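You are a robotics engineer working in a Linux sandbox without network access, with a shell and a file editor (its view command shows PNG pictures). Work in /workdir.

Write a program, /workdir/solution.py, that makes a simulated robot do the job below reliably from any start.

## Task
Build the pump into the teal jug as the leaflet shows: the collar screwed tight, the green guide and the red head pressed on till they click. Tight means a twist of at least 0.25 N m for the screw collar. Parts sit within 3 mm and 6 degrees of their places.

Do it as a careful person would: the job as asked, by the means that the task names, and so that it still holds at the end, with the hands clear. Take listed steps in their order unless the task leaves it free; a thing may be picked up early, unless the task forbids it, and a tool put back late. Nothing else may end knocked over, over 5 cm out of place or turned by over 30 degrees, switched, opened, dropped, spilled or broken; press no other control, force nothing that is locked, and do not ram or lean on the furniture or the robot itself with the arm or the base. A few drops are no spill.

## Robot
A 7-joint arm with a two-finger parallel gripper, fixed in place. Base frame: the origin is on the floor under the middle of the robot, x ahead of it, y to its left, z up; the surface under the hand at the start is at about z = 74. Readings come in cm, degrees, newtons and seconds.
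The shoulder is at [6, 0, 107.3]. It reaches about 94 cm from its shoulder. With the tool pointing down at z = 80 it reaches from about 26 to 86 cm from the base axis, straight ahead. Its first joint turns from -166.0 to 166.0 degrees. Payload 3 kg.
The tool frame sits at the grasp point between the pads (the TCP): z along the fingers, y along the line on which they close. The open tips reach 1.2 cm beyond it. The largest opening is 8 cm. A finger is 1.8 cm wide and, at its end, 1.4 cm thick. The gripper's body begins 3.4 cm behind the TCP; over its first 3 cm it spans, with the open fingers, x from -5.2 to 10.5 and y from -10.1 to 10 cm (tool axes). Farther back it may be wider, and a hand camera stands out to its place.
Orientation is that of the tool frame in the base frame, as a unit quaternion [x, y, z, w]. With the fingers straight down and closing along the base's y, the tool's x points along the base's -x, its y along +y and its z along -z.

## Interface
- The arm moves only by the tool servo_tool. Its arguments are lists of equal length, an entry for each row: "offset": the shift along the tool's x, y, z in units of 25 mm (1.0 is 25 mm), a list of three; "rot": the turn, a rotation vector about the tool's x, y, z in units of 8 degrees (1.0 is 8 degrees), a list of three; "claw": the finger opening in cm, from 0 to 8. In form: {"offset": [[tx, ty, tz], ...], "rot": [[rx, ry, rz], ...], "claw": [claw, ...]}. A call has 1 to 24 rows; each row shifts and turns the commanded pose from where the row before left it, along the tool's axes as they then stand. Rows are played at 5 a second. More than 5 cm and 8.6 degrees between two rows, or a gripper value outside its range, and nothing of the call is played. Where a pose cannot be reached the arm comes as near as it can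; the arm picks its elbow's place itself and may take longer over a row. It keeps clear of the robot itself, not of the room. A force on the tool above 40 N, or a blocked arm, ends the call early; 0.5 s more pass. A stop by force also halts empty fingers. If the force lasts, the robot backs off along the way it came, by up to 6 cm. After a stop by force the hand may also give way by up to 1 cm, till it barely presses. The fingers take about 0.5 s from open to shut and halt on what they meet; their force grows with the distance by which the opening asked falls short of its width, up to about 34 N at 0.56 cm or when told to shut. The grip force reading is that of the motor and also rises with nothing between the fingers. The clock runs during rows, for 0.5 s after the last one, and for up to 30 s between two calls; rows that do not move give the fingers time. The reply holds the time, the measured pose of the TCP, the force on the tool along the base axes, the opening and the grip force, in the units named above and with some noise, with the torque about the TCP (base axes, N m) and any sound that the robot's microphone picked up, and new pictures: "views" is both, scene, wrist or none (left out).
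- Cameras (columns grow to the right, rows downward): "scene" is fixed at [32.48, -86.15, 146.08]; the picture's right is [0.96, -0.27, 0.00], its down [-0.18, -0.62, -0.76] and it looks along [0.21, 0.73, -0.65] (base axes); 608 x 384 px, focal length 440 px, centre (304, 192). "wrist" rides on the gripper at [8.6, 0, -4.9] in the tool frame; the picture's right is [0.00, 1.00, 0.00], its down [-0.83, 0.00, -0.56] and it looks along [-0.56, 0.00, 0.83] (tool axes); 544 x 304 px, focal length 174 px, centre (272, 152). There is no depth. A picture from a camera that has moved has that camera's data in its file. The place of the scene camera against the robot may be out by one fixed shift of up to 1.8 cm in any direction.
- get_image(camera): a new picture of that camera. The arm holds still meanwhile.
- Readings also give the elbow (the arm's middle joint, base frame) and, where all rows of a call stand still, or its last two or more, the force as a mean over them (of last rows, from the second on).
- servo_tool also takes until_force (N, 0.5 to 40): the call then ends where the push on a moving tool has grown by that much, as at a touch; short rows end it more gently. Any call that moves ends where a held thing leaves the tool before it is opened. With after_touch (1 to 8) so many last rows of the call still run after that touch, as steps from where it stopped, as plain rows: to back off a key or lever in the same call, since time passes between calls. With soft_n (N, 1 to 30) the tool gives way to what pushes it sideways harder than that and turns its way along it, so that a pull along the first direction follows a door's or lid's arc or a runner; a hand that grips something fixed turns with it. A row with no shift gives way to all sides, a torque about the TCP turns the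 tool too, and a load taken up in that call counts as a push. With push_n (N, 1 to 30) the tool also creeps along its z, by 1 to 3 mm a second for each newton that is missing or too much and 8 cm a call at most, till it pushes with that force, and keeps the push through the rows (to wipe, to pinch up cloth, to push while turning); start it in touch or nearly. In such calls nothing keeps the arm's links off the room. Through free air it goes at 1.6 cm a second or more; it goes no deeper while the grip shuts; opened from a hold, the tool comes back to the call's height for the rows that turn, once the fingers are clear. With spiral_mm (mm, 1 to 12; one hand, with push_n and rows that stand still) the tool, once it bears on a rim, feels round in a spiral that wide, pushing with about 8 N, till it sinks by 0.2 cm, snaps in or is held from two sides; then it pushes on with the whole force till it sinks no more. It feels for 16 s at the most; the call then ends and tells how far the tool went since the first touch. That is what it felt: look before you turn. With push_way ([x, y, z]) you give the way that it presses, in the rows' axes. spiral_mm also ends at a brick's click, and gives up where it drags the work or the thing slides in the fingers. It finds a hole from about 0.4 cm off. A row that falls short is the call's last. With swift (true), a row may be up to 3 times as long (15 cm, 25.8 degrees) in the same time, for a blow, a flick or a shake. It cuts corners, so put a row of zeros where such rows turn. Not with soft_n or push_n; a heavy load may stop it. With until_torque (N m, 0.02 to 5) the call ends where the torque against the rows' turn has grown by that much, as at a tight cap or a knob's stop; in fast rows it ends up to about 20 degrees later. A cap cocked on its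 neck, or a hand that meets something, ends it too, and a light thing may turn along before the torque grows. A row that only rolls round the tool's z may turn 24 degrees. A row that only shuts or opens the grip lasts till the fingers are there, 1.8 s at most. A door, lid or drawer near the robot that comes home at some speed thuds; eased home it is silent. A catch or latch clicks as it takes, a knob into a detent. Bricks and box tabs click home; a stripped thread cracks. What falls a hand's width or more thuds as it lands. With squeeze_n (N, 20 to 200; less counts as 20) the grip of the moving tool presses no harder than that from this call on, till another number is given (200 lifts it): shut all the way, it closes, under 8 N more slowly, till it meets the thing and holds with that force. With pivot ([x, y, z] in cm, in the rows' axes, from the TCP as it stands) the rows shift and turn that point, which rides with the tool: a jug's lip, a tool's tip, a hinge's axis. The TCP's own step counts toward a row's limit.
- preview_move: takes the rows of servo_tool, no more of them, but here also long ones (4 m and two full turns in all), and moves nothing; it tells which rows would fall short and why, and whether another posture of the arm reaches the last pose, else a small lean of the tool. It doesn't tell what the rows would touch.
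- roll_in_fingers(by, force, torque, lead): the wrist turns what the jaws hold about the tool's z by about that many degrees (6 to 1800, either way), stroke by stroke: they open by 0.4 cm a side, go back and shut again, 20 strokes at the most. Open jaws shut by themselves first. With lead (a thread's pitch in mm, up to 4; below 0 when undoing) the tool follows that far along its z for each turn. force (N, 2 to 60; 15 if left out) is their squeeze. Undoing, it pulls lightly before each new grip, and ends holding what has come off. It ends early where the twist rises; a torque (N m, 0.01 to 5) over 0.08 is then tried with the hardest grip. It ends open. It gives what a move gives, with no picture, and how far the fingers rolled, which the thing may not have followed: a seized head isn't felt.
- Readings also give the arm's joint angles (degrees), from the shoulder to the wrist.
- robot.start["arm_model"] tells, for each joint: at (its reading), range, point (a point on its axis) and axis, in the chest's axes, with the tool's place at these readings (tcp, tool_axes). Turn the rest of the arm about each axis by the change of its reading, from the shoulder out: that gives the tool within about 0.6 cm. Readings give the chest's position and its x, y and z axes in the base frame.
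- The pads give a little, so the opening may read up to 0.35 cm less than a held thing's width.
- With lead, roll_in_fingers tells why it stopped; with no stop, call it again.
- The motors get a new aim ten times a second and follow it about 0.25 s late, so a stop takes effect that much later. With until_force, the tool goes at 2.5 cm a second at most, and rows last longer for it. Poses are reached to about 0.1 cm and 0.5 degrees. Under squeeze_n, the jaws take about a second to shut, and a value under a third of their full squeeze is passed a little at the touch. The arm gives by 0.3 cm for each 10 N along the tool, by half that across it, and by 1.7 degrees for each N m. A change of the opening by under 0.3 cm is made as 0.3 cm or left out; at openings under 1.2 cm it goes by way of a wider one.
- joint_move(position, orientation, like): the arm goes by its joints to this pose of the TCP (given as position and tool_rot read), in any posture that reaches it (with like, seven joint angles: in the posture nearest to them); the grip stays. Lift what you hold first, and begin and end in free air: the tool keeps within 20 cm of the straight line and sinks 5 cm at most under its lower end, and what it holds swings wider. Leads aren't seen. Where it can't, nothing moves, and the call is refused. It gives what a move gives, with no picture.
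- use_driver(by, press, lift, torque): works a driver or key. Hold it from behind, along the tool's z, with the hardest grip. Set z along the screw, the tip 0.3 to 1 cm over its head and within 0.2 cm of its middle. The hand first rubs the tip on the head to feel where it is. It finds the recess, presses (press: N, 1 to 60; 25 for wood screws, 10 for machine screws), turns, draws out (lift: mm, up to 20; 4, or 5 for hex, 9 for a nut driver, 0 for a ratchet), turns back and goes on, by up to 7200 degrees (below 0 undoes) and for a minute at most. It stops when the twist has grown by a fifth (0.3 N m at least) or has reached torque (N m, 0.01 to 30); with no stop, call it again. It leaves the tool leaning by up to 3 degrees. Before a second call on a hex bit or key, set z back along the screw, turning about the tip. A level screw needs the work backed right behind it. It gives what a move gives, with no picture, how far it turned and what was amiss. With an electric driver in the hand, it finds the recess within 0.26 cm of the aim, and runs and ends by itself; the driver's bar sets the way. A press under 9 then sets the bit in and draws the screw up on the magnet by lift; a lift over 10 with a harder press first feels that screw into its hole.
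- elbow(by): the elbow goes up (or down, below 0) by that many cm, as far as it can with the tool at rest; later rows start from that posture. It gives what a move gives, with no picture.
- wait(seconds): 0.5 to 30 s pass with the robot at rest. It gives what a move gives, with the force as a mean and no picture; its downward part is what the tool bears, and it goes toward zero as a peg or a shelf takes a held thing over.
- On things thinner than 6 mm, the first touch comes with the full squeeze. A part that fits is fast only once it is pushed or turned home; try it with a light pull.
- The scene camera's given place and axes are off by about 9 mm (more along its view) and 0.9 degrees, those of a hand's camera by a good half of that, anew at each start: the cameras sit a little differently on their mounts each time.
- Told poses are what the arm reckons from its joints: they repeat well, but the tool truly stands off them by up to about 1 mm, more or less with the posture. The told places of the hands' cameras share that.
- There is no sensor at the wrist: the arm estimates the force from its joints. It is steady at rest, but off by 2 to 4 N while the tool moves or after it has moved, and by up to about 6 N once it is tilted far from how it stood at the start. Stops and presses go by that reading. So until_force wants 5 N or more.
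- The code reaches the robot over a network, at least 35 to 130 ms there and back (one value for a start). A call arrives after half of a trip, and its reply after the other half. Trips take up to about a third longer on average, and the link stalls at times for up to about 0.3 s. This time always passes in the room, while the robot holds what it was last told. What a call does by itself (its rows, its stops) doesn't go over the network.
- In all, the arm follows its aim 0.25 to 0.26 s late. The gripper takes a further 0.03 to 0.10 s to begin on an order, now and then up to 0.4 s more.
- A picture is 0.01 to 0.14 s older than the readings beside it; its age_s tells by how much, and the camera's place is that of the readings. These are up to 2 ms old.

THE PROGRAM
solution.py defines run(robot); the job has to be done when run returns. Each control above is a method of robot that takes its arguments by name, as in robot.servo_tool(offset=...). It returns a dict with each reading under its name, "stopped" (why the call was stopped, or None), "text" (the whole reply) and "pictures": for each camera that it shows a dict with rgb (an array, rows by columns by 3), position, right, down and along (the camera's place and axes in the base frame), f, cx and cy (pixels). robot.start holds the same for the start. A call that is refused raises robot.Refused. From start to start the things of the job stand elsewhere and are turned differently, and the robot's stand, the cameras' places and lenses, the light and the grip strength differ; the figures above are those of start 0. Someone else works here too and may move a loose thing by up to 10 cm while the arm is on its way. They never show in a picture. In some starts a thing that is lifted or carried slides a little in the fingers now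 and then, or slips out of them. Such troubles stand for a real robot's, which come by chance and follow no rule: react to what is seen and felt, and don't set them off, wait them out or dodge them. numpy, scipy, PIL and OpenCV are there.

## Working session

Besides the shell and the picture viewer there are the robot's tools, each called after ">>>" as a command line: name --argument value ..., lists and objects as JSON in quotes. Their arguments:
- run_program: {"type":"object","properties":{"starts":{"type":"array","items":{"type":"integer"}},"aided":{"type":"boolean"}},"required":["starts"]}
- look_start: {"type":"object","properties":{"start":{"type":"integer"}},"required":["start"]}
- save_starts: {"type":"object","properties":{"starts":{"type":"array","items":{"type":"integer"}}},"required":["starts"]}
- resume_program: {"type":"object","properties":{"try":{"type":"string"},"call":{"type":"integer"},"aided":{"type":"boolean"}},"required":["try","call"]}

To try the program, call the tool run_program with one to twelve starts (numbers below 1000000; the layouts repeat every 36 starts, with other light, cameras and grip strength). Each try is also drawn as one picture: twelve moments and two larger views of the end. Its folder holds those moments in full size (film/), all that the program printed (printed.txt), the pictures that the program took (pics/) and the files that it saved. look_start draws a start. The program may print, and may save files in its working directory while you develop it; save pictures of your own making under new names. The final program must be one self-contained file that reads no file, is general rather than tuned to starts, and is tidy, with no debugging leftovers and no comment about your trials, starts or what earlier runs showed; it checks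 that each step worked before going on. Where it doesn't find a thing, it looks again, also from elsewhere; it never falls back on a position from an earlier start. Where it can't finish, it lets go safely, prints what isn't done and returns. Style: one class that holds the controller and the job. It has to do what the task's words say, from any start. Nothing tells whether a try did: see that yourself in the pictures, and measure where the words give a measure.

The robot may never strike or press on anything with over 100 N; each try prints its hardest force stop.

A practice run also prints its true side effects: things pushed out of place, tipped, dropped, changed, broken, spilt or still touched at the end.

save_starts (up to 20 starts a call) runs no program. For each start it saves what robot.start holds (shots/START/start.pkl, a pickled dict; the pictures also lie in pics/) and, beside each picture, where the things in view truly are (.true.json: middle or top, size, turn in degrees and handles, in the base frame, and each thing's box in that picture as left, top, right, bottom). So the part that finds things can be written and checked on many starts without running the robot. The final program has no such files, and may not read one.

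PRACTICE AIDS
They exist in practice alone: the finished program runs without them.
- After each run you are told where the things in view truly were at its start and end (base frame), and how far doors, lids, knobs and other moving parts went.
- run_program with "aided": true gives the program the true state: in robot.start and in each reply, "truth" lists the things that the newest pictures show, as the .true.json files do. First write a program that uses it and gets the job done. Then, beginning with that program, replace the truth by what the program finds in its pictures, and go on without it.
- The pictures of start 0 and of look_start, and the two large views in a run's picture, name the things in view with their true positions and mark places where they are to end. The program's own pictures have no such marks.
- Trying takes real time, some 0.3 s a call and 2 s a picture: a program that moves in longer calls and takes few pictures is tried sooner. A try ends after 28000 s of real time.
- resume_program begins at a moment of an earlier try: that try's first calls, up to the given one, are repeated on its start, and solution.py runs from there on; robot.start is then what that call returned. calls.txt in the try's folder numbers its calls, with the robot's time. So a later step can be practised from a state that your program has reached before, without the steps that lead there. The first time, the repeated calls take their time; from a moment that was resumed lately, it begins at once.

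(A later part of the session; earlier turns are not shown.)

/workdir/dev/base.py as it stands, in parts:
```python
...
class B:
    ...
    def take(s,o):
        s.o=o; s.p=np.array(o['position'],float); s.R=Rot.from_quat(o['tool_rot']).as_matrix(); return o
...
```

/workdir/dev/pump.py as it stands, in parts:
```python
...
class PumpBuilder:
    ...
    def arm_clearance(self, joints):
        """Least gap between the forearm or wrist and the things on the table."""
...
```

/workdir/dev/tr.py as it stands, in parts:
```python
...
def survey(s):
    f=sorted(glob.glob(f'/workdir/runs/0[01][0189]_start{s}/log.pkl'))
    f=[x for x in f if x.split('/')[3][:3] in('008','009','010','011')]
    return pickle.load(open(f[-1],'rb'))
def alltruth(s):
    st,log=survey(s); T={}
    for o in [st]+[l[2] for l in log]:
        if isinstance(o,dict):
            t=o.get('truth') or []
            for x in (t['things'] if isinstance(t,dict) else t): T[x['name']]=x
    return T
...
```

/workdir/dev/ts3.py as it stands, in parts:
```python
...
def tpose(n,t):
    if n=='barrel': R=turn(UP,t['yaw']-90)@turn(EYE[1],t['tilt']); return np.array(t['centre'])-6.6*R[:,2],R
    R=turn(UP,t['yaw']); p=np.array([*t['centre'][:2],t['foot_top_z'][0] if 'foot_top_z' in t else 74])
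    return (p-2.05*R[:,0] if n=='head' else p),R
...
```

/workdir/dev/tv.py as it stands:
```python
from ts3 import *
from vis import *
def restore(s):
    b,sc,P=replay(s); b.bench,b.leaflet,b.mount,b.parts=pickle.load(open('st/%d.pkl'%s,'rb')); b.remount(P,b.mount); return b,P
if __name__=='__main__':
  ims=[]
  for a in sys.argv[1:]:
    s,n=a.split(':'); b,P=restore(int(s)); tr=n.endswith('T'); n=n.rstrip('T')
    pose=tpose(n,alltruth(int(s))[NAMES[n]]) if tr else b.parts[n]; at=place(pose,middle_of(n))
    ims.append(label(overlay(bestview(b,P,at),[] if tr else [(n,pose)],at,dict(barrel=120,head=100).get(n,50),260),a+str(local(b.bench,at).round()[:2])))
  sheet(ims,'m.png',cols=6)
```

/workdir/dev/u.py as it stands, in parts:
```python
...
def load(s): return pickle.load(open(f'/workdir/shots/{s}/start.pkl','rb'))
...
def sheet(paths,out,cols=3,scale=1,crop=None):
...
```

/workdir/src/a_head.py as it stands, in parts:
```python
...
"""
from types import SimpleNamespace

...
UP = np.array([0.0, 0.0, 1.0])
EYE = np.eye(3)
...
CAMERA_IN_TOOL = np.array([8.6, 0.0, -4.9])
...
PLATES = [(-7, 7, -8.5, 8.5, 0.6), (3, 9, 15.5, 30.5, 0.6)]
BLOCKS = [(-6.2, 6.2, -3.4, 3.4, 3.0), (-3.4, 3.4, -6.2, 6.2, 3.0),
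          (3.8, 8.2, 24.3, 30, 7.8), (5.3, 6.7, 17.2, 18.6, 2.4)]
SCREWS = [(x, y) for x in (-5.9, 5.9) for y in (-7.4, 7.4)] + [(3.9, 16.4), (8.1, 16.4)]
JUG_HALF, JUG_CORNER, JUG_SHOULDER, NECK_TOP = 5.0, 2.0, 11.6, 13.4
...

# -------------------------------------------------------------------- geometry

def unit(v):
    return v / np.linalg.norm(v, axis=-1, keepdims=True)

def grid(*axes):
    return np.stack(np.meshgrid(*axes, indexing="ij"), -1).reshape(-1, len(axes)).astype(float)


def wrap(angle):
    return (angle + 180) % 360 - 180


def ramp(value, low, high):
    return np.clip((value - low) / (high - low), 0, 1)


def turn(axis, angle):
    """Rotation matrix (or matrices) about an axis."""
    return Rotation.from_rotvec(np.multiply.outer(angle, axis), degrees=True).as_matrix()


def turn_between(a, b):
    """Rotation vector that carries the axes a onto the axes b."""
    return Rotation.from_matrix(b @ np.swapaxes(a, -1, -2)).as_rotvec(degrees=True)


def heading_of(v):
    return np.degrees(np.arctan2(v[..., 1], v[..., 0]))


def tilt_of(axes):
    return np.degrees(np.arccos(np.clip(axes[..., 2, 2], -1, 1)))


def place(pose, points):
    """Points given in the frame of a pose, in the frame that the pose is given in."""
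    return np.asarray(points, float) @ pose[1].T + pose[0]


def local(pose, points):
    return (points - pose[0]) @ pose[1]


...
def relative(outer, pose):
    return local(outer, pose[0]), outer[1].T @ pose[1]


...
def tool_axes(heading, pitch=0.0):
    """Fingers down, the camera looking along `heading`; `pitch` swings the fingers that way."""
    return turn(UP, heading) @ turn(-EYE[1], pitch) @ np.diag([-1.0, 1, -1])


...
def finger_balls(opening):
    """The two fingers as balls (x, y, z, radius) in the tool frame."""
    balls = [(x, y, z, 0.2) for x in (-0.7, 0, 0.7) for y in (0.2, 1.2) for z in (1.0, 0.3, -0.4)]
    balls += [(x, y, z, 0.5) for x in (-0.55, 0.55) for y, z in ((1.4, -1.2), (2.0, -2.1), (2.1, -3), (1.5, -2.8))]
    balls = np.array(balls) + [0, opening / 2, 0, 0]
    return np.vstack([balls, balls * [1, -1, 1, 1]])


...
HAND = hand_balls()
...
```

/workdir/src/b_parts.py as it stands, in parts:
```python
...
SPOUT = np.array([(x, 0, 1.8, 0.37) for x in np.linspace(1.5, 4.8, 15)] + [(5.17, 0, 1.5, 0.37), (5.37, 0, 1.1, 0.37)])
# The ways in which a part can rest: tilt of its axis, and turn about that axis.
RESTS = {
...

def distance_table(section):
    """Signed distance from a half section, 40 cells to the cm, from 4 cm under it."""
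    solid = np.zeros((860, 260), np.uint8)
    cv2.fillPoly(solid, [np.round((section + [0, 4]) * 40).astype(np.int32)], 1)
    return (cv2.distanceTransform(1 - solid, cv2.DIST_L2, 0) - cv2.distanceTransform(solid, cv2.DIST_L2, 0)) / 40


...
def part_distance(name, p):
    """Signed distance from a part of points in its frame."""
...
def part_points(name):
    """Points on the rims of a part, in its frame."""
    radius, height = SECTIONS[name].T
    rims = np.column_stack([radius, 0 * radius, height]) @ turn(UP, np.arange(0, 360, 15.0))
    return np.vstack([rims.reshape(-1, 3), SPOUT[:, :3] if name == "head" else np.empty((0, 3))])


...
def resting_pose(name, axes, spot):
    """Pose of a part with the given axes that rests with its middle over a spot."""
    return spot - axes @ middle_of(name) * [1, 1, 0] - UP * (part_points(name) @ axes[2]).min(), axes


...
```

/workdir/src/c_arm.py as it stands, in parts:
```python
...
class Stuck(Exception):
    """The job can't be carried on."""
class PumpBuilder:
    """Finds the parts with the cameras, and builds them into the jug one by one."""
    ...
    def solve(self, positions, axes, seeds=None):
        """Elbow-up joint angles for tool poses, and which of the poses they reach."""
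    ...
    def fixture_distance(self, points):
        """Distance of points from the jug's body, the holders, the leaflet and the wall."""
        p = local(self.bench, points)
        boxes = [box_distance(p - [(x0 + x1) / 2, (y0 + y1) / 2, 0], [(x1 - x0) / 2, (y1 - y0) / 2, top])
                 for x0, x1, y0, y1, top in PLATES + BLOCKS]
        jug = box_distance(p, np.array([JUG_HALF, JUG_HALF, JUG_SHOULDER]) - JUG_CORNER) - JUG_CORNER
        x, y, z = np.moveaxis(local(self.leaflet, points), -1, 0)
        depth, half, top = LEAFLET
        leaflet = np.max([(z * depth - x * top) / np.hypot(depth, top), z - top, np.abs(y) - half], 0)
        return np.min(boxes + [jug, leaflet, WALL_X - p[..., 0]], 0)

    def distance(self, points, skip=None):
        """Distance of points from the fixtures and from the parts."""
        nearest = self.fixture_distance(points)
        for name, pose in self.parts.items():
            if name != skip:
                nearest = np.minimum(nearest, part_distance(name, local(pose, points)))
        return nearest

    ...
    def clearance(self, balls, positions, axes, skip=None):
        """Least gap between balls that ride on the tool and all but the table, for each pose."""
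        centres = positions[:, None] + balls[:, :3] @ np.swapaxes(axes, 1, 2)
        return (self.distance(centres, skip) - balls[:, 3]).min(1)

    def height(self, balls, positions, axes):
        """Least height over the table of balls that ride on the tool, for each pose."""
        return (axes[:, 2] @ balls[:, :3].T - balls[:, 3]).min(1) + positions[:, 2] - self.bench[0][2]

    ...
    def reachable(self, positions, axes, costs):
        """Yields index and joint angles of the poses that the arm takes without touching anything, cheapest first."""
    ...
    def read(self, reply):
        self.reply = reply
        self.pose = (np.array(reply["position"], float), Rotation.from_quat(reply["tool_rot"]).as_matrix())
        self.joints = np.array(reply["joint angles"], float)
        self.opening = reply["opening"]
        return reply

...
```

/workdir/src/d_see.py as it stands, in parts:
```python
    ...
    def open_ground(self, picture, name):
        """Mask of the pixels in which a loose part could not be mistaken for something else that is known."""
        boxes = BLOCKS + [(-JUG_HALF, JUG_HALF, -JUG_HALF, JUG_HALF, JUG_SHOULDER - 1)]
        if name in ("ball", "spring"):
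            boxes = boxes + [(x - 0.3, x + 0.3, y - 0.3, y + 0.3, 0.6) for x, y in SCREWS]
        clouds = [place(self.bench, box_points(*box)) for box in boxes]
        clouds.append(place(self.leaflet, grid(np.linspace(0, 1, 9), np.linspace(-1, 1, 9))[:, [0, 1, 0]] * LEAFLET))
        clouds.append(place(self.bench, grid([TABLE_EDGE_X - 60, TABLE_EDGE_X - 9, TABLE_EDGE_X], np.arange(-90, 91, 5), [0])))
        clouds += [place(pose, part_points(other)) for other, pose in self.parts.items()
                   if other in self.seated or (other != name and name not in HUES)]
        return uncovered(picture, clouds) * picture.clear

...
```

```bash
cd /workdir/dev; python - <<'E'
p='../src/d_see.py'; s=open(p).read()
s=s.replace('''        boxes = BLOCKS + [(-JUG_HALF, JUG_HALF, -JUG_HALF, JUG_HALF, JUG_SHOULDER - 1)]
        if name in ("ball", "spring"):
            boxes = boxes + [(x - 0.3, x + 0.3, y - 0.3, y + 0.3, 0.6) for x, y in SCREWS]
''','''        screws = [(x - 0.3, x + 0.3, y - 0.3, y + 0.3, 0.6) for x, y in SCREWS]
        boxes = STAND + [(-JUG_HALF, JUG_HALF, -JUG_HALF, JUG_HALF, JUG_SHOULDER - 1)]
        boxes += screws if name in ("ball", "spring") else CRADLE
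''')
open(p,'w').write(s)
p='../src/a_head.py'; s=open(p).read()
s=s.replace('''BLOCKS = [(-6.2, 6.2, -3.4, 3.4, 3.0), (-3.4, 3.4, -6.2, 6.2, 3.0),
          (3.8, 8.2, 24.3, 30, 7.8), (5.3, 6.7, 17.2, 18.6, 2.4)]''','''CRADLE = [(-6.2, 6.2, -3.4, 3.4, 3.0), (-3.4, 3.4, -6.2, 6.2, 3.0)]
STAND = [(3.8, 8.2, 24.3, 30, 7.8), (5.3, 6.7, 17.2, 18.6, 2.4)]''')
s=s.replace('''

# -------------------------------------------------------------------- geometry
''','''
# The steps in their order.  Heights are those of a part's lower end over the table.
#   stations: where along its axis the part may be gripped, best first;  width: its width there
#   mouth: height at which it meets the pump;  engaged: height from which it may be let go;  seat: height at home
#   rim: height of what the fingers would land on;  lean: best pitch of the hand
Step = namedtuple("Step", "stations width squeeze lean mouth engaged seat rim")
STEPS = {
    "seal": Step((1.35,), 3.7, 20, 0, 13.4, 13.0, 12.2, 13.4),
    "barrel": Step((9.9, 8.6, 7.4), 2.55, 30, 0, 13.7, 7.6, 2.25, 13.7),
    "ball": Step((0.65,), 1.3, 20, 0, 15.45, 16.2, 8.45, 15.45),
    "spring": Step((3.3, 2.6), 1.85, 20, 0, 15.45, 14.4, 8.65, 15.45),
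    "piston": Step((5.2, 6.2, 4.2), 1.0, 30, 0, 15.45, 14.2, 12.65, 15.45),
    "collar": Step((1.4,), 4.7, 30, -35, 19.65, 13.2, 13.1, 11.6),
    "guide": Step((1.3,), 3.2, 30, 0, 19.65, 15.3, 14.75, 14.4),
    "ring": Step((0.75,), 2.1, 20, 0, 19.65, 18.0, 16.45, 16.45),
    "head": Step((2.1,), 3.58, 30, 0, 19.65, 19.2, 18.5, 17.65),
}
COLLAR_HOME = 12.4
SPOUT_HEADING = -90.0  # against the jug's heading


# -------------------------------------------------------------------- geometry
''',1).replace("from types import","from collections import namedtuple\nfrom types import")
open(p,'w').write(s)
p='../src/c_arm.py'; s=open(p).read()
s=s.replace("PLATES + BLOCKS","PLATES + CRADLE + STAND")
open(p,'w').write(s)
p='../src/b_parts.py'; s=open(p).read()
a=s.index('# The ways in which'); b=s.index('def distance_table')
s=s[:a]+'''# The ways in which a part can rest, handiest first: tilt of its axis, and turn about that axis.
RESTS = {
    "seal": [(0, 0), (74, 0), (180, 0)], "barrel": [(84, 0)], "ball": [(0, 0)], "spring": [(0, 0), (90, 0)],
    "piston": [(0, 0), (95, 0)], "collar": [(0, 0), (90, 0), (180, 0)], "guide": [(0, 0), (47, 0), (90, 0), (180, 0)],
    "ring": [(0, 0), (90, 0)], "head": [(0, 0), (80, 76), (80, -76), (175, 0)],
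}


'''+s[b:]
open(p,'w').write(s)
E
cat > ../src/e_plan.py <<'E'

    # ---------------------------------------------------------------- planning

    def hand_gaps(self, opening, positions, axes, skip=None):
        """For each tool pose, the room that fingers and hand have to spare; below zero they come too near."""
        fingers = finger_balls(opening)
        gaps = np.minimum(self.height(fingers, positions, axes) * 10 - 0.8, self.height(HAND, positions, axes) - 0.3)
        for balls, margin in ((fingers, 0.1), (HAND, 0.35)):
            rows = gaps > 0
            if rows.any():
                gaps[rows] = np.minimum(gaps[rows], self.clearance(balls, positions[rows], axes[rows], skip) - margin)
        return gaps

    def grasps(self, name):
        """Yields the ways to grip a loose part where it lies, best first."""
        step, pose = STEPS[name], self.parts[name]
        if name == "ball" or abs(pose[1][2, 2]) > 0.9:
            headings = np.arange(-180, 180, 10)
        else:
            headings = heading_of(pose[1][:, 2]) + np.array([0, 180])
        for slack, sideways in ((1.3, [0]), (0.8, [0, -0.4, 0.4])):
            heading, pitch, choice, low, aside = grid(headings, np.arange(-45, 35, 5), range(len(step.stations)),
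                                                      [0.3, 0.55, 0.75], sideways).T
            axes = tool_axes(heading, pitch)
            pad = 0.3 * UP - low[:, None] * axes[:, 2] + aside[:, None] * np.cross(axes[:, 2], EYE[1])
            contacts = place(pose, np.outer(np.take(step.stations, choice.astype(int)), UP))
            positions = contacts - np.einsum("nij,nj->ni", axes, pad)
            own = np.vstack([finger_balls(step.width + 0.3), HAND + [0, 0, 0, 0.2]])
            fits = (np.abs(pad[:, 0]) < 0.6) & (pad[:, 2] < 0.9)
            centres = positions[fits, None] + own[:, :3] @ np.swapaxes(axes[fits], 1, 2)
            fits[fits] = (part_distance(name, local(pose, centres)) - own[:, 3]).min(1) > 0
            gaps = np.full(len(axes), -1.0)
            gaps[fits] = self.hand_gaps(step.width + slack, positions[fits], axes[fits], skip=name)
            axis = pose[1][:, 2] @ axes
            lean = np.degrees(np.arctan2(-axis[:, 0], -axis[:, 2]))
            eyes = positions + HOVER * UP + axes @ CAMERA_IN_TOOL
            sight = contacts + (eyes - contacts) * np.linspace(0.1, 0.9, 9)[:, None, None]
            costs = (np.abs(lean - step.lean) / 12 + choice + low + 3 * np.abs(aside) + 4 * ramp(gaps, 1.2, 0)
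                     + 3 * (self.fixture_distance(sight).min(0) < 0.3)
                     + np.abs(wrap(heading - heading_of(pose[0] - self.shoulder) - 30)) / 150)
            if name == "head":
                costs += 3 * np.abs(axes[:, :, 1] @ pose[1][:, 0])
            for i, joints in self.reachable(positions, axes, np.where(gaps > 0, costs, np.inf)):
                tool = (positions[i], axes[i])
                yield SimpleNamespace(pose=tool, joints=joints, opening=step.width + slack, grip=relative(tool, pose),
                                      cost=costs[i], kind=(round(lean[i]), choice[i], low[i], aside[i], slack))

    def release_height(self, name, grip):
        """How far down into the pump the hand can take a part."""
        fingers = finger_balls(STEPS[name].width)
        return max(STEPS[name].seat, STEPS[name].rim + 0.12 - (local(grip, fingers[:, :3])[:, 2] - fingers[:, 3]).min())

    def seating(self, name, grip):
        """The axes that a part so gripped is to have over the jug, and the arm's posture there; None if it can't."""
        step, release = STEPS[name], self.release_height(name, grip)
        if release > step.engaged:
            return None
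        spins = [heading_of(self.parts["neck"][1][:, 0]) + SPOUT_HEADING] if name == "head" else np.arange(0, 360, 10)
        upright = turn(UP, np.array(spins))
        axes = upright @ grip[1].T
        origins = self.parts["neck"][0] - axes @ grip[0]
        gaps = self.hand_gaps(step.width + 1.0, origins + release * UP, axes)
        costs = np.linalg.norm(turn_between(self.pose[1], axes), axis=1) / 100 + 3 * ramp(gaps, 1.0, 0)
        costs += np.abs(wrap(heading_of(axes[:, :, 1]) - heading_of(origins - self.shoulder) - 135)) / 80
        for i, joints in self.reachable(origins + release * UP, axes, np.where(gaps > 0, costs, np.inf)):
            joints, reached = self.solve(origins[i, None] + (step.mouth + 1.5) * UP, axes[i, None], joints[None])
            if reached[0]:
                return upright[i], joints[0]
        return None

    def direct_grasp(self, name):
        """The best grasp with which a part can go straight into the pump, if there is one."""
        failed = set()
        for grasp in self.grasps(name):
            kind = (grasp.kind[0], round(heading_of(grasp.grip[1][:, 0]) / 10)) if name == "head" else grasp.kind[:3]
            if kind not in failed:
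                if self.seating(name, grasp.grip):
                    return grasp
                failed.add(kind)
        return None

    def laying(self, name, grip):
        """The best way to put down a part so gripped: its cost, the hand's pitch and the height to let go from."""
        pitches = np.arange(-70, 50, 2.0)
        axes = tool_axes(0 * pitches, pitches)
        lowest = (place(grip, part_points(name)) @ axes[:, 2].T).min(0)
        positions = self.bench[0] - np.outer(lowest, UP)
        drops = np.max([0.4 - self.height(HAND, positions, axes), 0 * pitches + 0.05,
                        0.1 - self.height(finger_balls(STEPS[name].width), positions, axes)], 0)
        misses = np.abs(tilt_of(axes @ grip[1])[:, None] - [tilt for tilt, _ in RESTS[name]])
        costs = (misses / 4 + 30 * (misses > 14) + 10 * np.arange(len(RESTS[name]))).min(1) + 2.5 * drops
        best = np.where(drops < 2.5, costs, np.inf).argmin()
        return costs[best], pitches[best], drops[best]

    def laying_pose(self, name, grip):
        """Tool pose and posture that put a part down on a free spot nearby, where it is easy to grip."""
        _, pitch, drop = self.laying(name, grip)
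        spots = place(self.bench, grid(np.arange(-26, 10, 3), np.arange(-36, 42, 3), [0]))
        room = np.min([self.distance(spots + UP, skip=name), self.distance(spots + 9 * UP, skip=name) - 2], 0)
        costs = np.linalg.norm(spots - self.pose[0], axis=1) / 8 + 10 * ramp(room, 11, 4)
        costs += 2 * ramp(np.abs(np.linalg.norm((spots - self.shoulder)[:, :2], axis=1) - 50), 8, 14) ** 2 * 5
        spot, heading = grid(np.argsort(costs)[:8], np.arange(-180, 180, 15)).T
        spot, axes = spot.astype(int), tool_axes(heading, 0 * heading + pitch)
        offset = resting_pose(name, tool_axes(0, pitch) @ grip[1], drop * UP)[0] - tool_axes(0, pitch) @ grip[0]
        positions = spots[spot] + turn(UP, heading) @ offset
        gaps = self.hand_gaps(STEPS[name].width + 1.3, positions, axes, skip=name)
        costs = costs[spot] + 4 * ramp(gaps, 0.2, 0) + np.abs(wrap(heading - heading_of(positions - self.shoulder) - 45)) / 60
        for i, joints in self.reachable(positions, axes, np.where(gaps > 0, costs, np.inf)):
            return (positions[i], axes[i]), joints
        raise Stuck(f"there is no room to put the {name} down")

    def staging_grasp(self, name):
        """The grasp with which a part can be put down again in the handiest way, if there is any."""
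        options = {}
        for grasp in self.grasps(name):
            if grasp.kind not in options:
                options[grasp.kind] = (grasp.cost + self.laying(name, grasp.grip)[0], grasp)
        return min(options.values(), key=lambda option: option[0], default=(0, None))[1]
E
python - <<'E'
p='../src/a_head.py'; s=open(p).read()
s=s.replace("COLLAR_HOME = 12.4\n","COLLAR_HOME = 12.4\nHOVER = 4.0  # height from which the hand takes its last look at a part\n")
open(p,'w').write(s)
E
sh ../mk.sh; cat > tp.py <<'E'
from tv import *
def state(s):
    st=survey(s)[0]; b=PumpBuilder(SimpleNamespace(start=st)); b.bench,b.leaflet,b.mount,b.parts=pickle.load(open('st/%d.pkl'%s,'rb'))
    if s in(24,25): b.parts['ball']=(tpose('ball',alltruth(s)['valve ball'])[0]*[1,1,0]+[0,0,74.6],EYE)
    return b
def desc(b,n,g):
    gap=b.hand_gaps(g.opening,g.pose[0][None],g.pose[1][None],skip=n)[0]
    return '%s(%d c%.1f g%.1f%s)'%(n[:3],g.kind[0],g.cost,gap,' T' if g.kind[4]<1 else '')
if __name__=='__main__':
  for s in range(*map(int,sys.argv[1:])):
    b=state(s); out=[]; t0=time.time()
    for n in STEPS:
        g=b.direct_grasp(n)
        if g: out.append(desc(b,n,g) if g.cost>3.5+(n=='barrel')*5 else '.')
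        else:
            g=b.staging_grasp(n); out.append('STAGE '+desc(b,n,g) if g else 'NONE %s %s'%(n,local(b.bench,b.parts[n][0]).round()[:2]))
        b.parts[n]=(b.bench[0]+UP*(COLLAR_HOME if n=='collar' else STEPS[n].seat),EYE); b.seated.append(n)
    print(s,' '.join(out),'%.0fs'%(time.time()-t0),flush=True)
E
export OMP_NUM_THREADS=1 OPENBLAS_NUM_THREADS=1; python ts3.py 24 26; (python tp.py 0 18 > a.txt 2>&1 &  python tp.py 18 35 > b.txt 2>&1; wait); cat a.txt b.txt
```

```text
24 0.88 [-0.03 -0.01  0.02 -0.07  0.08 -0.06] spr 0.67+0.70 0.1/0 | bal 0.34+0.36 16.4/0!! 15s
25 0.86 [-0.01  0.02  0.03 -0.02  0.03 -0.05] spr 0.62+0.80 0.1/0 | bal 0.43+0.57 19.1/0!! 14s
0 . STAGE bar(-109 c13.4 g0.8) bal(-15 c4.0 g0.6) . . . . . . 3s
1 . . NONE ball [ 9. -3.] . . . . . . 3s
2 . NONE barrel [-2. 23.] . . . . . rin(-35 c6.6 g0.5) . 3s
3 . . bal(20 c6.4 g0.0) . . . . . . 3s
4 . . . spr(-40 c4.2 g1.3) . . . NONE ring [14. -0.] . 3s
5 . . bal(-10 c4.8 g0.2) . . . . . hea(20 c4.0 g3.6) 3s
6 . STAGE bar(-129 c18.3 g0.2 T) . NONE spring [11. 20.] . . . rin(-15 c5.1 g0.3) . 6s
7 . NONE barrel [-11.  11.] . . . . . NONE ring [13.  9.] . 3s
8 . bar(-84 c9.8 g1.5) . . . NONE collar [12. -4.] . rin(25 c4.8 g0.6) . 4s
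9 . bar(71 c8.9 g0.5) . . . . . . hea(10 c3.6 g1.5) 3s
10 . bar(84 c8.9 g1.2) . . . . NONE guide [11. -2.] . . 3s
11 . STAGE bar(104 c12.5 g0.3) . . . . . . . 2s
12 . . NONE ball [19. -4.] . . . . . . 2s
13 . NONE barrel [13. 11.] . . . . . . . 2s
14 . NONE barrel [ 0. 15.] bal(-40 c8.5 g0.1) . pis(-20 c6.6 g0.4) . . . . 2s
15 . . . . . . . . . 3s
16 . bar(-86 c8.8 g1.4) . . . . . . . 2s
17 NONE seal [12. 27.] NONE barrel [-9. 13.] . . . . . . . 3s
18 . NONE barrel [ 9. 18.] . . . . . . . 3s
19 . . bal(-15 c4.0 g0.6) . . . . rin(-20 c5.4 g0.2) . 3s
20 . STAGE bar(-93 c15.3 g0.1 T) . . . . . . . 3s
21 . . bal(-40 c8.9 g0.0) . . . . . . 3s
22 . . . spr(-35 c4.6 g1.1) . . NONE guide [13. -9.] NONE ring [14.  7.] . 5s
23 . NONE barrel [-1. 35.] . . . . . . . 3s
24 . . NONE ball [-6.  4.] . . . . NONE ring [10. -0.] . 3s
25 . . NONE ball [-2. -7.] . . . . NONE ring [10. -9.] . 3s
26 . . bal(10 c4.6 g0.5) . . . . . . 2s
27 . bar(89 c9.6 g1.3) bal(5 c4.3 g0.3) . . . . . . 2s
28 . . bal(-40 c5.9 g0.8) . . . . . . 2s
29 . NONE barrel [15.  7.] . . . . . . . 3s
30 . . . . . . . . . 2s
31 . NONE barrel [ 0. 14.] bal(-40 c7.5 g0.4) . . . . . . 3s
32 . . . . . . . NONE ring [10. -2.] . 3s
33 . . . . . . . . hea(30 c3.7 g1.6) 3s
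34 . NONE barrel [15. 18.] . . . . . . . 2s
```

```bash
cd /workdir/dev; cat > lay.py <<'E'
from tp import *
ims=[]
for s in map(int,sys.argv[1:]):
    b=state(s); G=place(b.bench,grid(np.arange(28,-22,-.2),np.arange(44,-22,-.2),[.9])); im=np.full((len(G),3),255,np.uint8)
    im[b.fixture_distance(G-.6*UP)<0]=(225,205,170); im[b.fixture_distance(G)<0]=(170,130,70); im[b.fixture_distance(G+5*UP)<0]=(60,130,130)
    r=np.linalg.norm((G-b.shoulder)[:,:2],axis=1); im[np.abs(r-72)<.12]=(200,0,200)
    col=dict(seal=(255,120,0),piston=(0,0,255),guide=(0,180,0),ring=(200,200,0),head=(220,0,0),collar=(0,0,0),barrel=(150,150,150),spring=(0,200,255),ball=(255,0,255))
    for n,c in col.items():
        for z in (-.3,.6): im[part_distance(n,local(b.parts[n],G+z*UP))<0]=c
    im=im.reshape(250,330,3).copy(); cv2.putText(im,'%d h%.0f'%(s,heading_of(b.bench[1][:,0])-heading_of(b.bench[0]-b.shoulder)),(3,240),0,.6,(0,0,0),1); ims.append(np.pad(im,((1,1),(1,1),(0,0))))
sheet(ims,'m.png',cols=5)
E
python lay.py 0 1 2 4 6 7 8 11 12 13 14 17 18 20 22 23 29 31 32 34
```

```text
(no output)
```

View /workdir/dev/m.png

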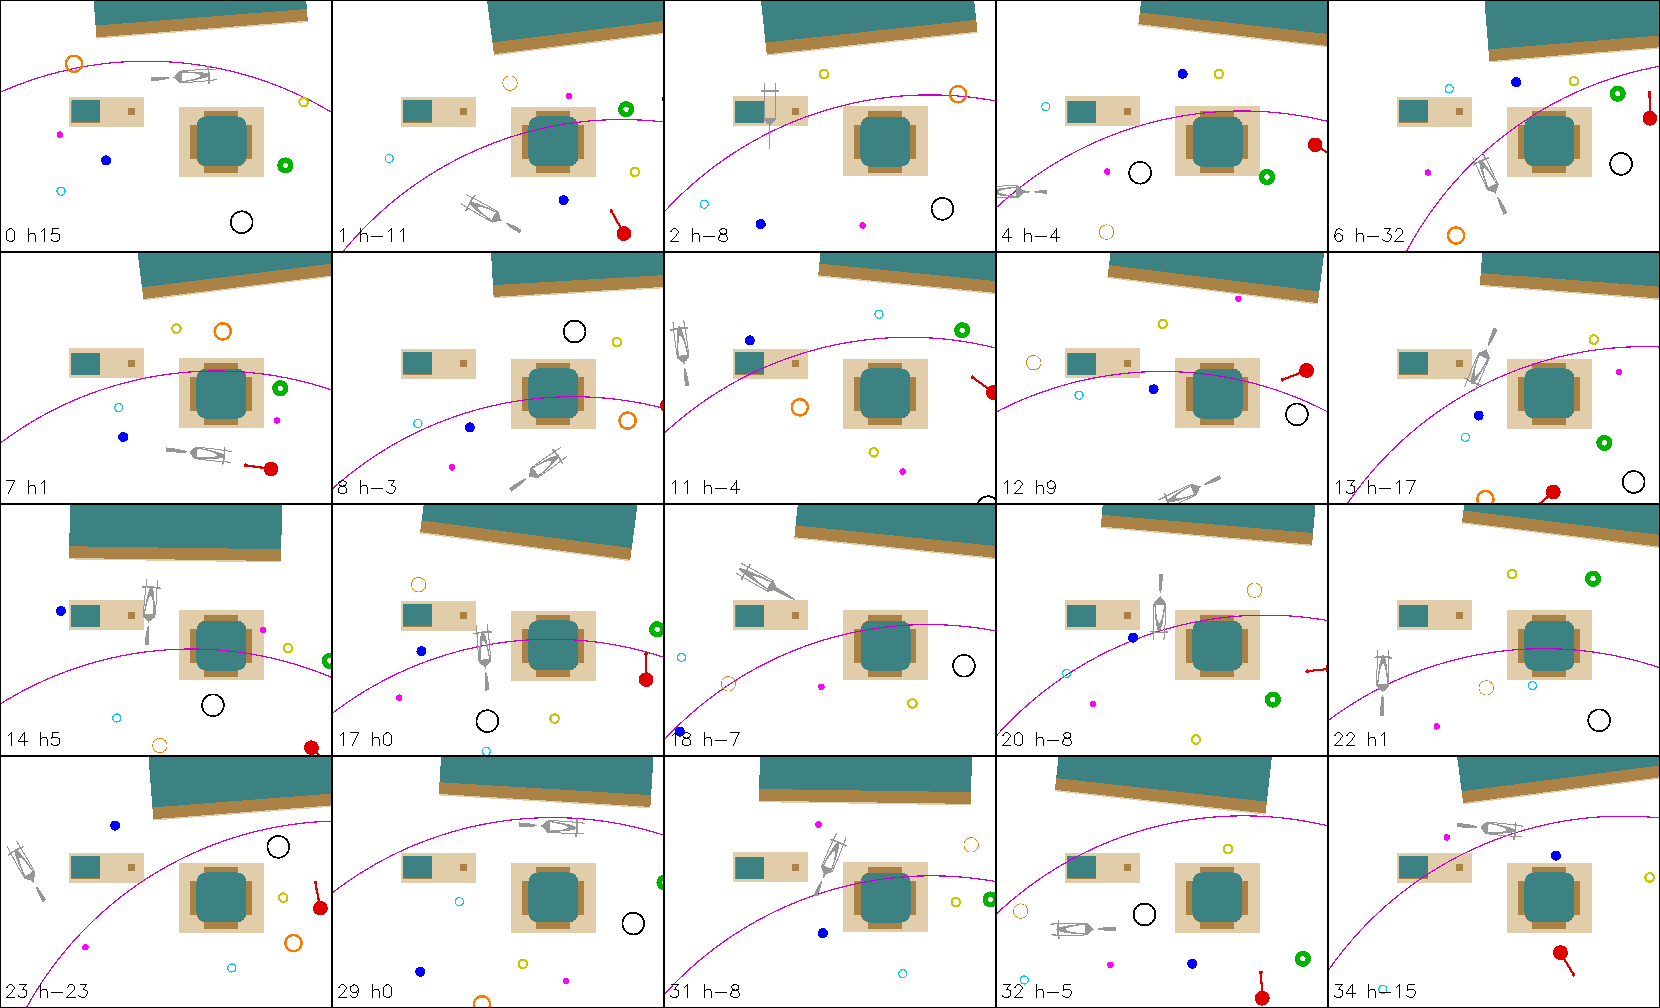

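```bash
cd /workdir/dev; cat > dg.py <<'E'
from tp import *
def search(b,n,stations,yaws,rolls,loose=True):
    pose=b.parts[n]; keep=dict(b.parts)
    if not loose: b.parts={k:v for k,v in keep.items() if k in b.seated or k==n}
    hs=np.concatenate([heading_of(pose[1][:,2])+np.array(yaws)+d for d in(0,180)]) if n=='barrel' else np.arange(-180,180,10)
    res=[]
    for s,w in stations:
        O=grid(hs,np.arange(-55,40,5),rolls,[.3,.6,.8],[0,-.4,.4] if n=='ball' else [0]); h,p,r,low,aside=O.T
        ax0=tool_axes(h,p); ax=turn(UP,h)@turn(EYE[0],r)@tool_axes(0*h,p)
        pad=.3*UP-low[:,None]*ax0[:,2]+aside[:,None]*np.cross(ax0[:,2],EYE[1]); pos=place(pose,s*UP)-np.einsum('nij,nj->ni',ax,pad)
        g=b.hand_gaps(w+.7,pos,ax,skip=n); k=np.flatnonzero((g>0)&(abs(pad[:,0])<.62)&(pad[:,2]<.95))
        if not len(k): res.append('s%.1f:room0'%s); continue
        j,ok=b.solve(pos[k],ax[k]); ag=b.arm_clearance(j); good=k[ok&(ag>1)]
        if len(good):
            i=good[np.argmin(abs(r[good])+.01*abs(p[good])-g[good])]; res.append('s%.1f:%d[h%.0f p%.0f r%.0f g%.1f]'%(s,len(good),wrap(h[i]-heading_of(pose[0]-b.shoulder)),p[i],r[i],g[i]))
        else: res.append('s%.1f:room%d,ik%d'%(s,len(k),ok.sum()))
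    b.parts=keep; return ' '.join(res)
cases=dict(barrel=[0,2,6,7,11,13,14,17,18,20,23,29,31,34],ball=[1,12,24,25],spring=[6],seal=[17],ring=[4,7,22,24,25,32],collar=[8],guide=[10,22])
if __name__=='__main__':
 for n in sys.argv[1:]:
  for s in cases[n]:
    b=state(s)
    for m in STEPS:
        if m==n or m=='piston': break
        b.parts[m]=(b.bench[0]+UP*STEPS[m].seat,EYE); b.seated.append(m)
    st=[(1,.82),(3.5,.82),(7,2.55),(8.5,2.55),(10.2,2.55),(11.6,3.72),(12.9,2.55)] if n=='barrel' else [(STEPS[n].stations[0],STEPS[n].width)]
    print(n,s,search(b,n,st,[0],np.arange(-25,26,5))); print('    alone',search(b,n,st,[0],np.arange(-25,26,5),False),flush=True)
E
export OMP_NUM_THREADS=1 OPENBLAS_NUM_THREADS=1; (python dg.py barrel > a.txt 2>&1 &  python dg.py ball spring seal ring collar guide > b.txt 2>&1; wait); cat a.txt b.txt; python -c "
import pickle;print(pickle.load(open('../shots/0/start.pkl','rb'))['arm_model'])"
```

```text
barrel 0 s1.0:45[h-85 p0 r0 g0.9] s3.5:119[h-85 p0 r0 g1.0] s7.0:103[h-85 p20 r0 g0.9] s8.5:68[h95 p-35 r0 g0.6] s10.2:6[h95 p-55 r0 g0.1] s11.6:room0 s12.9:room0
    alone s1.0:45[h-85 p0 r0 g0.9] s3.5:119[h-85 p0 r0 g1.0] s7.0:103[h-85 p20 r0 g0.9] s8.5:68[h95 p-35 r0 g0.6] s10.2:6[h95 p-55 r0 g0.1] s11.6:room0 s12.9:room0
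barrel 2 s1.0:349[h152 p-30 r0 g2.7] s3.5:203[h152 p-15 r0 g0.7] s7.0:room0 s8.5:room0 s10.2:room0 s11.6:room70,ik1 s12.9:14[h-28 p5 r0 g0.1]
    alone s1.0:378[h152 p-30 r0 g2.7] s3.5:268[h152 p-15 r0 g0.7] s7.0:room0 s8.5:room0 s10.2:room0 s11.6:room70,ik1 s12.9:14[h-28 p5 r0 g0.1]
barrel 6 s1.0:53[h-21 p5 r0 g2.3] s3.5:97[h159 p-30 r0 g2.4] s7.0:24[h159 p-45 r0 g0.2] s8.5:16[h-21 p10 r-20 g0.2] s10.2:34[h-21 p-20 r-15 g0.3] s11.6:44[h-21 p-20 r-10 g0.4] s12.9:117[h-21 p-20 r-5 g0.4]
    alone s1.0:53[h-21 p5 r0 g2.3] s3.5:97[h159 p-30 r0 g2.4] s7.0:24[h159 p-45 r0 g0.2] s8.5:16[h-21 p10 r-20 g0.2] s10.2:34[h-21 p-20 r-15 g0.3] s11.6:44[h-21 p-20 r-10 g0.4] s12.9:123[h-21 p-20 r-5 g0.4]
barrel 7 s1.0:15[h73 p-10 r0 g1.6] s3.5:38[h73 p-35 r0 g2.0] s7.0:room0 s8.5:room0 s10.2:4[h-107 p-10 r25 g0.1] s11.6:2[h-107 p0 r25 g0.1] s12.9:27[h-107 p-10 r25 g0.5]
    alone s1.0:35[h-107 p10 r0 g1.6] s3.5:67[h73 p-35 r0 g2.0] s7.0:room0 s8.5:room0 s10.2:4[h-107 p-10 r25 g0.1] s11.6:2[h-107 p0 r25 g0.1] s12.9:37[h-107 p-55 r15 g0.2]
barrel 11 s1.0:19[h152 p-40 r0 g1.0] s3.5:24[h-28 p5 r-5 g0.0] s7.0:41[h-28 p15 r-5 g0.4] s8.5:54[h-28 p20 r-5 g0.5] s10.2:65[h-28 p25 r0 g0.2] s11.6:56[h-28 p30 r0 g0.3] s12.9:38[h-28 p35 r0 g0.7]
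    alone s1.0:19[h152 p-40 r0 g1.0] s3.5:24[h-28 p5 r-5 g0.0] s7.0:41[h-28 p15 r-5 g0.4] s8.5:54[h-28 p20 r-5 g0.5] s10.2:65[h-28 p25 r0 g0.2] s11.6:56[h-28 p30 r0 g0.3] s12.9:38[h-28 p35 r0 g0.7]
barrel 13 s1.0:4[h135 p0 r-5 g0.1] s3.5:room62,ik0 s7.0:room0 s8.5:room0 s10.2:room0 s11.6:room0 s12.9:room0
    alone s1.0:4[h135 p0 r-5 g0.1] s3.5:room62,ik0 s7.0:room0 s8.5:room0 s10.2:room0 s11.6:8[h135 p-40 r-15 g0.2] s12.9:50[h135 p-50 r0 g0.3]
barrel 14 s1.0:2[h168 p-40 r5 g0.1] s3.5:room0 s7.0:room0 s8.5:room51,ik0 s10.2:4[h-12 p10 r5 g0.1] s11.6:room149,ik8 s12.9:room156,ik22
    alone s1.0:3[h168 p-40 r5 g0.1] s3.5:room0 s7.0:room0 s8.5:room51,ik0 s10.2:4[h-12 p10 r5 g0.1] s11.6:room149,ik8 s12.9:room156,ik22
barrel 17 s1.0:21[h173 p-20 r0 g1.4] s3.5:13[h173 p-35 r0 g0.2] s7.0:2[h-7 p-15 r-15 g0.0] s8.5:3[h-7 p-5 r-15 g0.0] s10.2:8[h173 p-10 r15 g0.1] s11.6:2[h-7 p20 r-15 g0.0] s12.9:2[h-7 p25 r-15 g0.0]
    alone s1.0:25[h-7 p20 r0 g1.4] s3.5:30[h173 p-40 r0 g0.8] s7.0:10[h-7 p-5 r-15 g0.0] s8.5:28[h-7 p-5 r-15 g0.1] s10.2:44[h-7 p0 r-15 g0.2] s11.6:16[h-7 p10 r-15 g0.1] s12.9:4[h-7 p20 r-15 g0.1]
barrel 18 s1.0:1[h42 p10 r0 g0.0] s3.5:room40,ik3 s7.0:room0 s8.5:room20,ik0 s10.2:room166,ik0 s11.6:room241,ik0 s12.9:room416,ik0
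    alone s1.0:1[h42 p10 r0 g0.0] s3.5:room40,ik3 s7.0:room0 s8.5:room20,ik0 s10.2:room166,ik0 s11.6:room241,ik0 s12.9:room416,ik0
barrel 20 s1.0:2[h164 p-10 r5 g0.4] s3.5:38[h-16 p0 r0 g2.1] s7.0:14[h164 p10 r0 g0.1] s8.5:room128,ik0 s10.2:room36,ik0 s11.6:room0 s12.9:room0
    alone s1.0:2[h164 p-10 r5 g0.4] s3.5:38[h-16 p0 r0 g2.1] s7.0:14[h164 p10 r0 g0.1] s8.5:room128,ik0 s10.2:room36,ik0 s11.6:room0 s12.9:room0
barrel 23 s1.0:3[h163 p-45 r0 g0.0] s3.5:room12,ik0 s7.0:room201,ik0 s8.5:room336,ik0 s10.2:room504,ik0 s11.6:room537,ik0 s12.9:room720,ik0
    alone s1.0:3[h163 p-45 r0 g0.0] s3.5:room12,ik0 s7.0:room201,ik0 s8.5:room336,ik0 s10.2:room504,ik0 s11.6:room537,ik0 s12.9:room720,ik0
barrel 29 s1.0:room0 s3.5:room0 s7.0:room0 s8.5:room0 s10.2:room0 s11.6:room0 s12.9:room0
    alone s1.0:room0 s3.5:room0 s7.0:room0 s8.5:room0 s10.2:room0 s11.6:room0 s12.9:room0
barrel 31 s1.0:room0 s3.5:room0 s7.0:room0 s8.5:room7,ik0 s10.2:room75,ik0 s11.6:room113,ik0 s12.9:2[h-42 p30 r-25 g0.2]
    alone s1.0:7[h138 p-45 r0 g0.3] s3.5:room0 s7.0:room0 s8.5:room7,ik0 s10.2:room75,ik0 s11.6:room113,ik0 s12.9:2[h-42 p30 r-25 g0.2]
barrel 34 s1.0:room0 s3.5:room0 s7.0:5[h-121 p0 r15 g0.5] s8.5:21[h-121 p-5 r10 g0.1] s10.2:47[h-121 p0 r10 g0.4] s11.6:48[h-121 p10 r10 g0.5] s12.9:52[h-121 p15 r10 g0.5]
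    alone s1.0:room0 s3.5:room0 s7.0:5[h-121 p0 r15 g0.5] s8.5:21[h-121 p-5 r10 g0.1] s10.2:47[h-121 p0 r10 g0.4] s11.6:48[h-121 p10 r10 g0.5] s12.9:52[h-121 p15 r10 g0.5]
ball 1 s0.7:room7,ik0
    alone s0.7:room7,ik0
ball 12 s0.7:room0
    alone s0.7:room0
ball 24 s0.7:room0
    alone s0.7:room0
ball 25 s0.7:room0
    alone s0.7:room0
spring 6 s3.3:5[h-70 p20 r15 g0.5]
    alone s3.3:5[h-70 p20 r15 g0.5]
seal 17 s1.4:room711,ik0
    alone s1.4:room711,ik0
ring 4 s0.8:room99,ik36
    alone s0.8:room172,ik92
ring 7 s0.8:1[h109 p-40 r-5 g0.0]
    alone s0.8:1[h109 p-40 r-5 g0.0]
ring 22 s0.8:room607,ik1
    alone s0.8:room607,ik1
ring 24 s0.8:room58,ik0
    alone s0.8:room58,ik0
ring 25 s0.8:room37,ik0
    alone s0.8:room37,ik0
ring 32 s0.8:room0
    alone s0.8:room0
collar 8 s1.4:room575,ik0
    alone s1.4:room575,ik0
guide 10 s1.3:6[h133 p0 r0 g0.3]
    alone s1.3:6[h133 p0 r0 g0.3]
guide 22 s1.3:room1694,ik34
    alone s1.3:room1694,ik34
{'at': [-1.81, -29.99, -46.82, 128.64, -22.26, 74.16, -38.17], 'range': [[-164.0, 164.0], [-99.0, 99.0], [-164.0, 164.0], [6.0, 174.0], [-164.0, 164.0], [-33.0, 179.0], [-209.0, 119.0]], 'point': [[6.0, 0.0, 0.0], [6.0, 0.0, 0.0], [-9.79, 0.5, 27.37], [-5.09, -5.67, 30.19], [23.68, -32.22, 27.02], [23.68, -32.22, 27.02], [30.6, -37.64, 16.32]], 'axis': [[0.0, 0.0, 1.0], [0.0315, 0.9995, 0.0], [-0.4996, 0.0158, 0.8661], [0.6528, 0.6641, 0.3645], [0.7567, -0.5937, -0.2737], [0.6173, 0.7867, 0.0002], [-0.0005, 0.0006, -1.0]], 'slides': [False, False, False, False, False, False, False], 'tcp': [30.6, -37.63, 6.32], 'tool_axes': [[-1.0, -0.0009, 0.0005], [-0.0009, 1.0, 0.0006], [-0.0005, 0.0006, -1.0]]}
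```

```bash
cd /workdir/dev; cat > d2.py <<'E'
from dg import *
for n,ss in cases.items():
  for s in ss:
    b=state(s); p=b.parts[n]; r=lambda q:np.linalg.norm((q-b.shoulder)[:2])
    print(n,s,'jug %.1f'%r(b.bench[0]),'part %.1f'%r(p[0]),('top %.1f'%r(place(p,13*UP)) if n=='barrel' else ''),local(b.bench,p[0]),'robot at',local(b.bench,b.shoulder)[:2].round(),'leaflet %.1f'%local(b.leaflet,p[0])[0], b.chest)
E
python d2.py
```

```text
barrel 0 jug 57.9 part 68.4 top 70.7 [12.47 14.16  0.59] robot at [-56.  15.] leaflet -8.8 [  0.    -0.01 107.31]
barrel 2 jug 63.3 part 69.1 top 80.8 [-1.53 23.19  1.91] robot at [-63.  -9.] leaflet -18.5 [  0.01   0.02 107.29]
barrel 6 jug 65.8 part 60.2 top 72.4 [-14.47   8.81   0.61] robot at [-56. -35.] leaflet -30.3 [  0.     0.01 107.29]
barrel 7 jug 67.5 part 57.2 top 54.9 [-11.2   11.06   0.53] robot at [-67.   1.] leaflet -30.0 [  0.02   0.01 107.3 ]
barrel 11 jug 60.9 part 76.4 top 88.1 [ 1.46 39.67  0.62] robot at [-61.  -5.] leaflet -24.2 [ -0.     0.01 107.3 ]
barrel 13 jug 65.5 part 81.3 top 72.7 [13.   10.79  0.6 ] robot at [-63. -19.] leaflet -8.1 [  0.01  -0.01 107.29]
barrel 14 jug 73.0 part 73.3 top 86.0 [ 0.05 14.96  0.58] robot at [-73.   6.] leaflet -16.8 [ -0.01  -0.01 107.3 ]
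barrel 17 jug 70.7 part 63.0 top 75.9 [-9.   13.24  0.6 ] robot at [-71.   0.] leaflet -29.2 [ -0.01  -0.01 107.3 ]
barrel 18 jug 68.3 part 81.2 top 91.3 [ 8.99 17.84  1.08] robot at [-68.  -9.] leaflet -12.2 [  0.01   0.01 107.3 ]
barrel 20 jug 66.6 part 82.9 top 70.6 [14.28 11.33  0.59] robot at [-66. -10.] leaflet -8.0 [  0.     0.01 107.29]
barrel 23 jug 61.6 part 81.7 top 94.2 [-0.71 35.42  0.67] robot at [-57. -24.] leaflet -14.2 [  0.01   0.01 107.31]
barrel 29 jug 56.0 part 71.0 top 70.1 [14.61  6.95  0.6 ] robot at [-56.   0.] leaflet -4.7 [ -0.02   0.   107.3 ]
barrel 31 jug 68.3 part 71.8 top 81.9 [ 0.31 14.03  0.68] robot at [-68.  -9.] leaflet -18.4 [ -0.     0.01 107.3 ]
barrel 34 jug 57.7 part 77.7 top 71.9 [14.5  18.47  0.53] robot at [-56. -15.] leaflet -3.8 [ -0.01  -0.02 107.29]
ball 1 jug 69.0 part 77.4  [ 9.09 -3.1  -0.  ] robot at [-68. -14.] leaflet -9.8 [ -0.02   0.   107.29]
ball 12 jug 68.5 part 87.9  [18.94 -4.17  0.  ] robot at [-68.  11.] leaflet -0.7 [ -0.01  -0.   107.29]
ball 24 jug 67.5 part 61.2  [-6.4   4.16  0.6 ] robot at [-67.   1.] leaflet -26.3 [  0.02   0.   107.31]
ball 25 jug 74.3 part 76.3  [-1.65 -7.43  0.6 ] robot at [-68.  31.] leaflet -15.2 [  0.01   0.   107.28]
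spring 6 jug 65.8 part 86.2  [10.55 20.07 -0.  ] robot at [-56. -35.] leaflet -4.4 [  0.     0.01 107.29]
seal 17 jug 70.7 part 87.0  [12.16 26.98 -0.  ] robot at [-71.   0.] leaflet -10.0 [ -0.01  -0.01 107.3 ]
ring 4 jug 66.1 part 79.5  [13.5  -0.27 -0.  ] robot at [-66.  -5.] leaflet -7.6 [ -0.     0.01 107.28]
ring 7 jug 67.5 part 80.9  [12.97  9.02  0.  ] robot at [-67.   1.] leaflet -6.3 [  0.02   0.01 107.3 ]
ring 22 jug 72.6 part 87.1  [14.28  7.47 -0.01] robot at [-73.   1.] leaflet -8.6 [  0.01  -0.01 107.28]
ring 24 jug 67.5 part 77.4  [ 9.91 -0.04  0.01] robot at [-67.   1.] leaflet -9.7 [  0.02   0.   107.31]
ring 25 jug 74.3 part 87.1  [ 9.75 -9.15  0.  ] robot at [-68.  31.] leaflet -3.8 [  0.01   0.   107.28]
ring 32 jug 55.9 part 65.4  [ 9.7 -2.1  0. ] robot at [-56.  -5.] leaflet -7.5 [ -0.    -0.01 107.29]
collar 8 jug 72.7 part 85.0  [12.4  -4.22 -0.01] robot at [-73.  -4.] leaflet -7.4 [  0.     0.01 107.31]
guide 10 jug 56.9 part 67.6  [11.17 -2.18 -0.01] robot at [-56. -10.] leaflet -5.9 [  0.   -0.  107.3]
guide 22 jug 72.6 part 86.6  [13.36 -8.71 -0.  ] robot at [-73.   1.] leaflet -7.6 [  0.01  -0.01 107.28]
```

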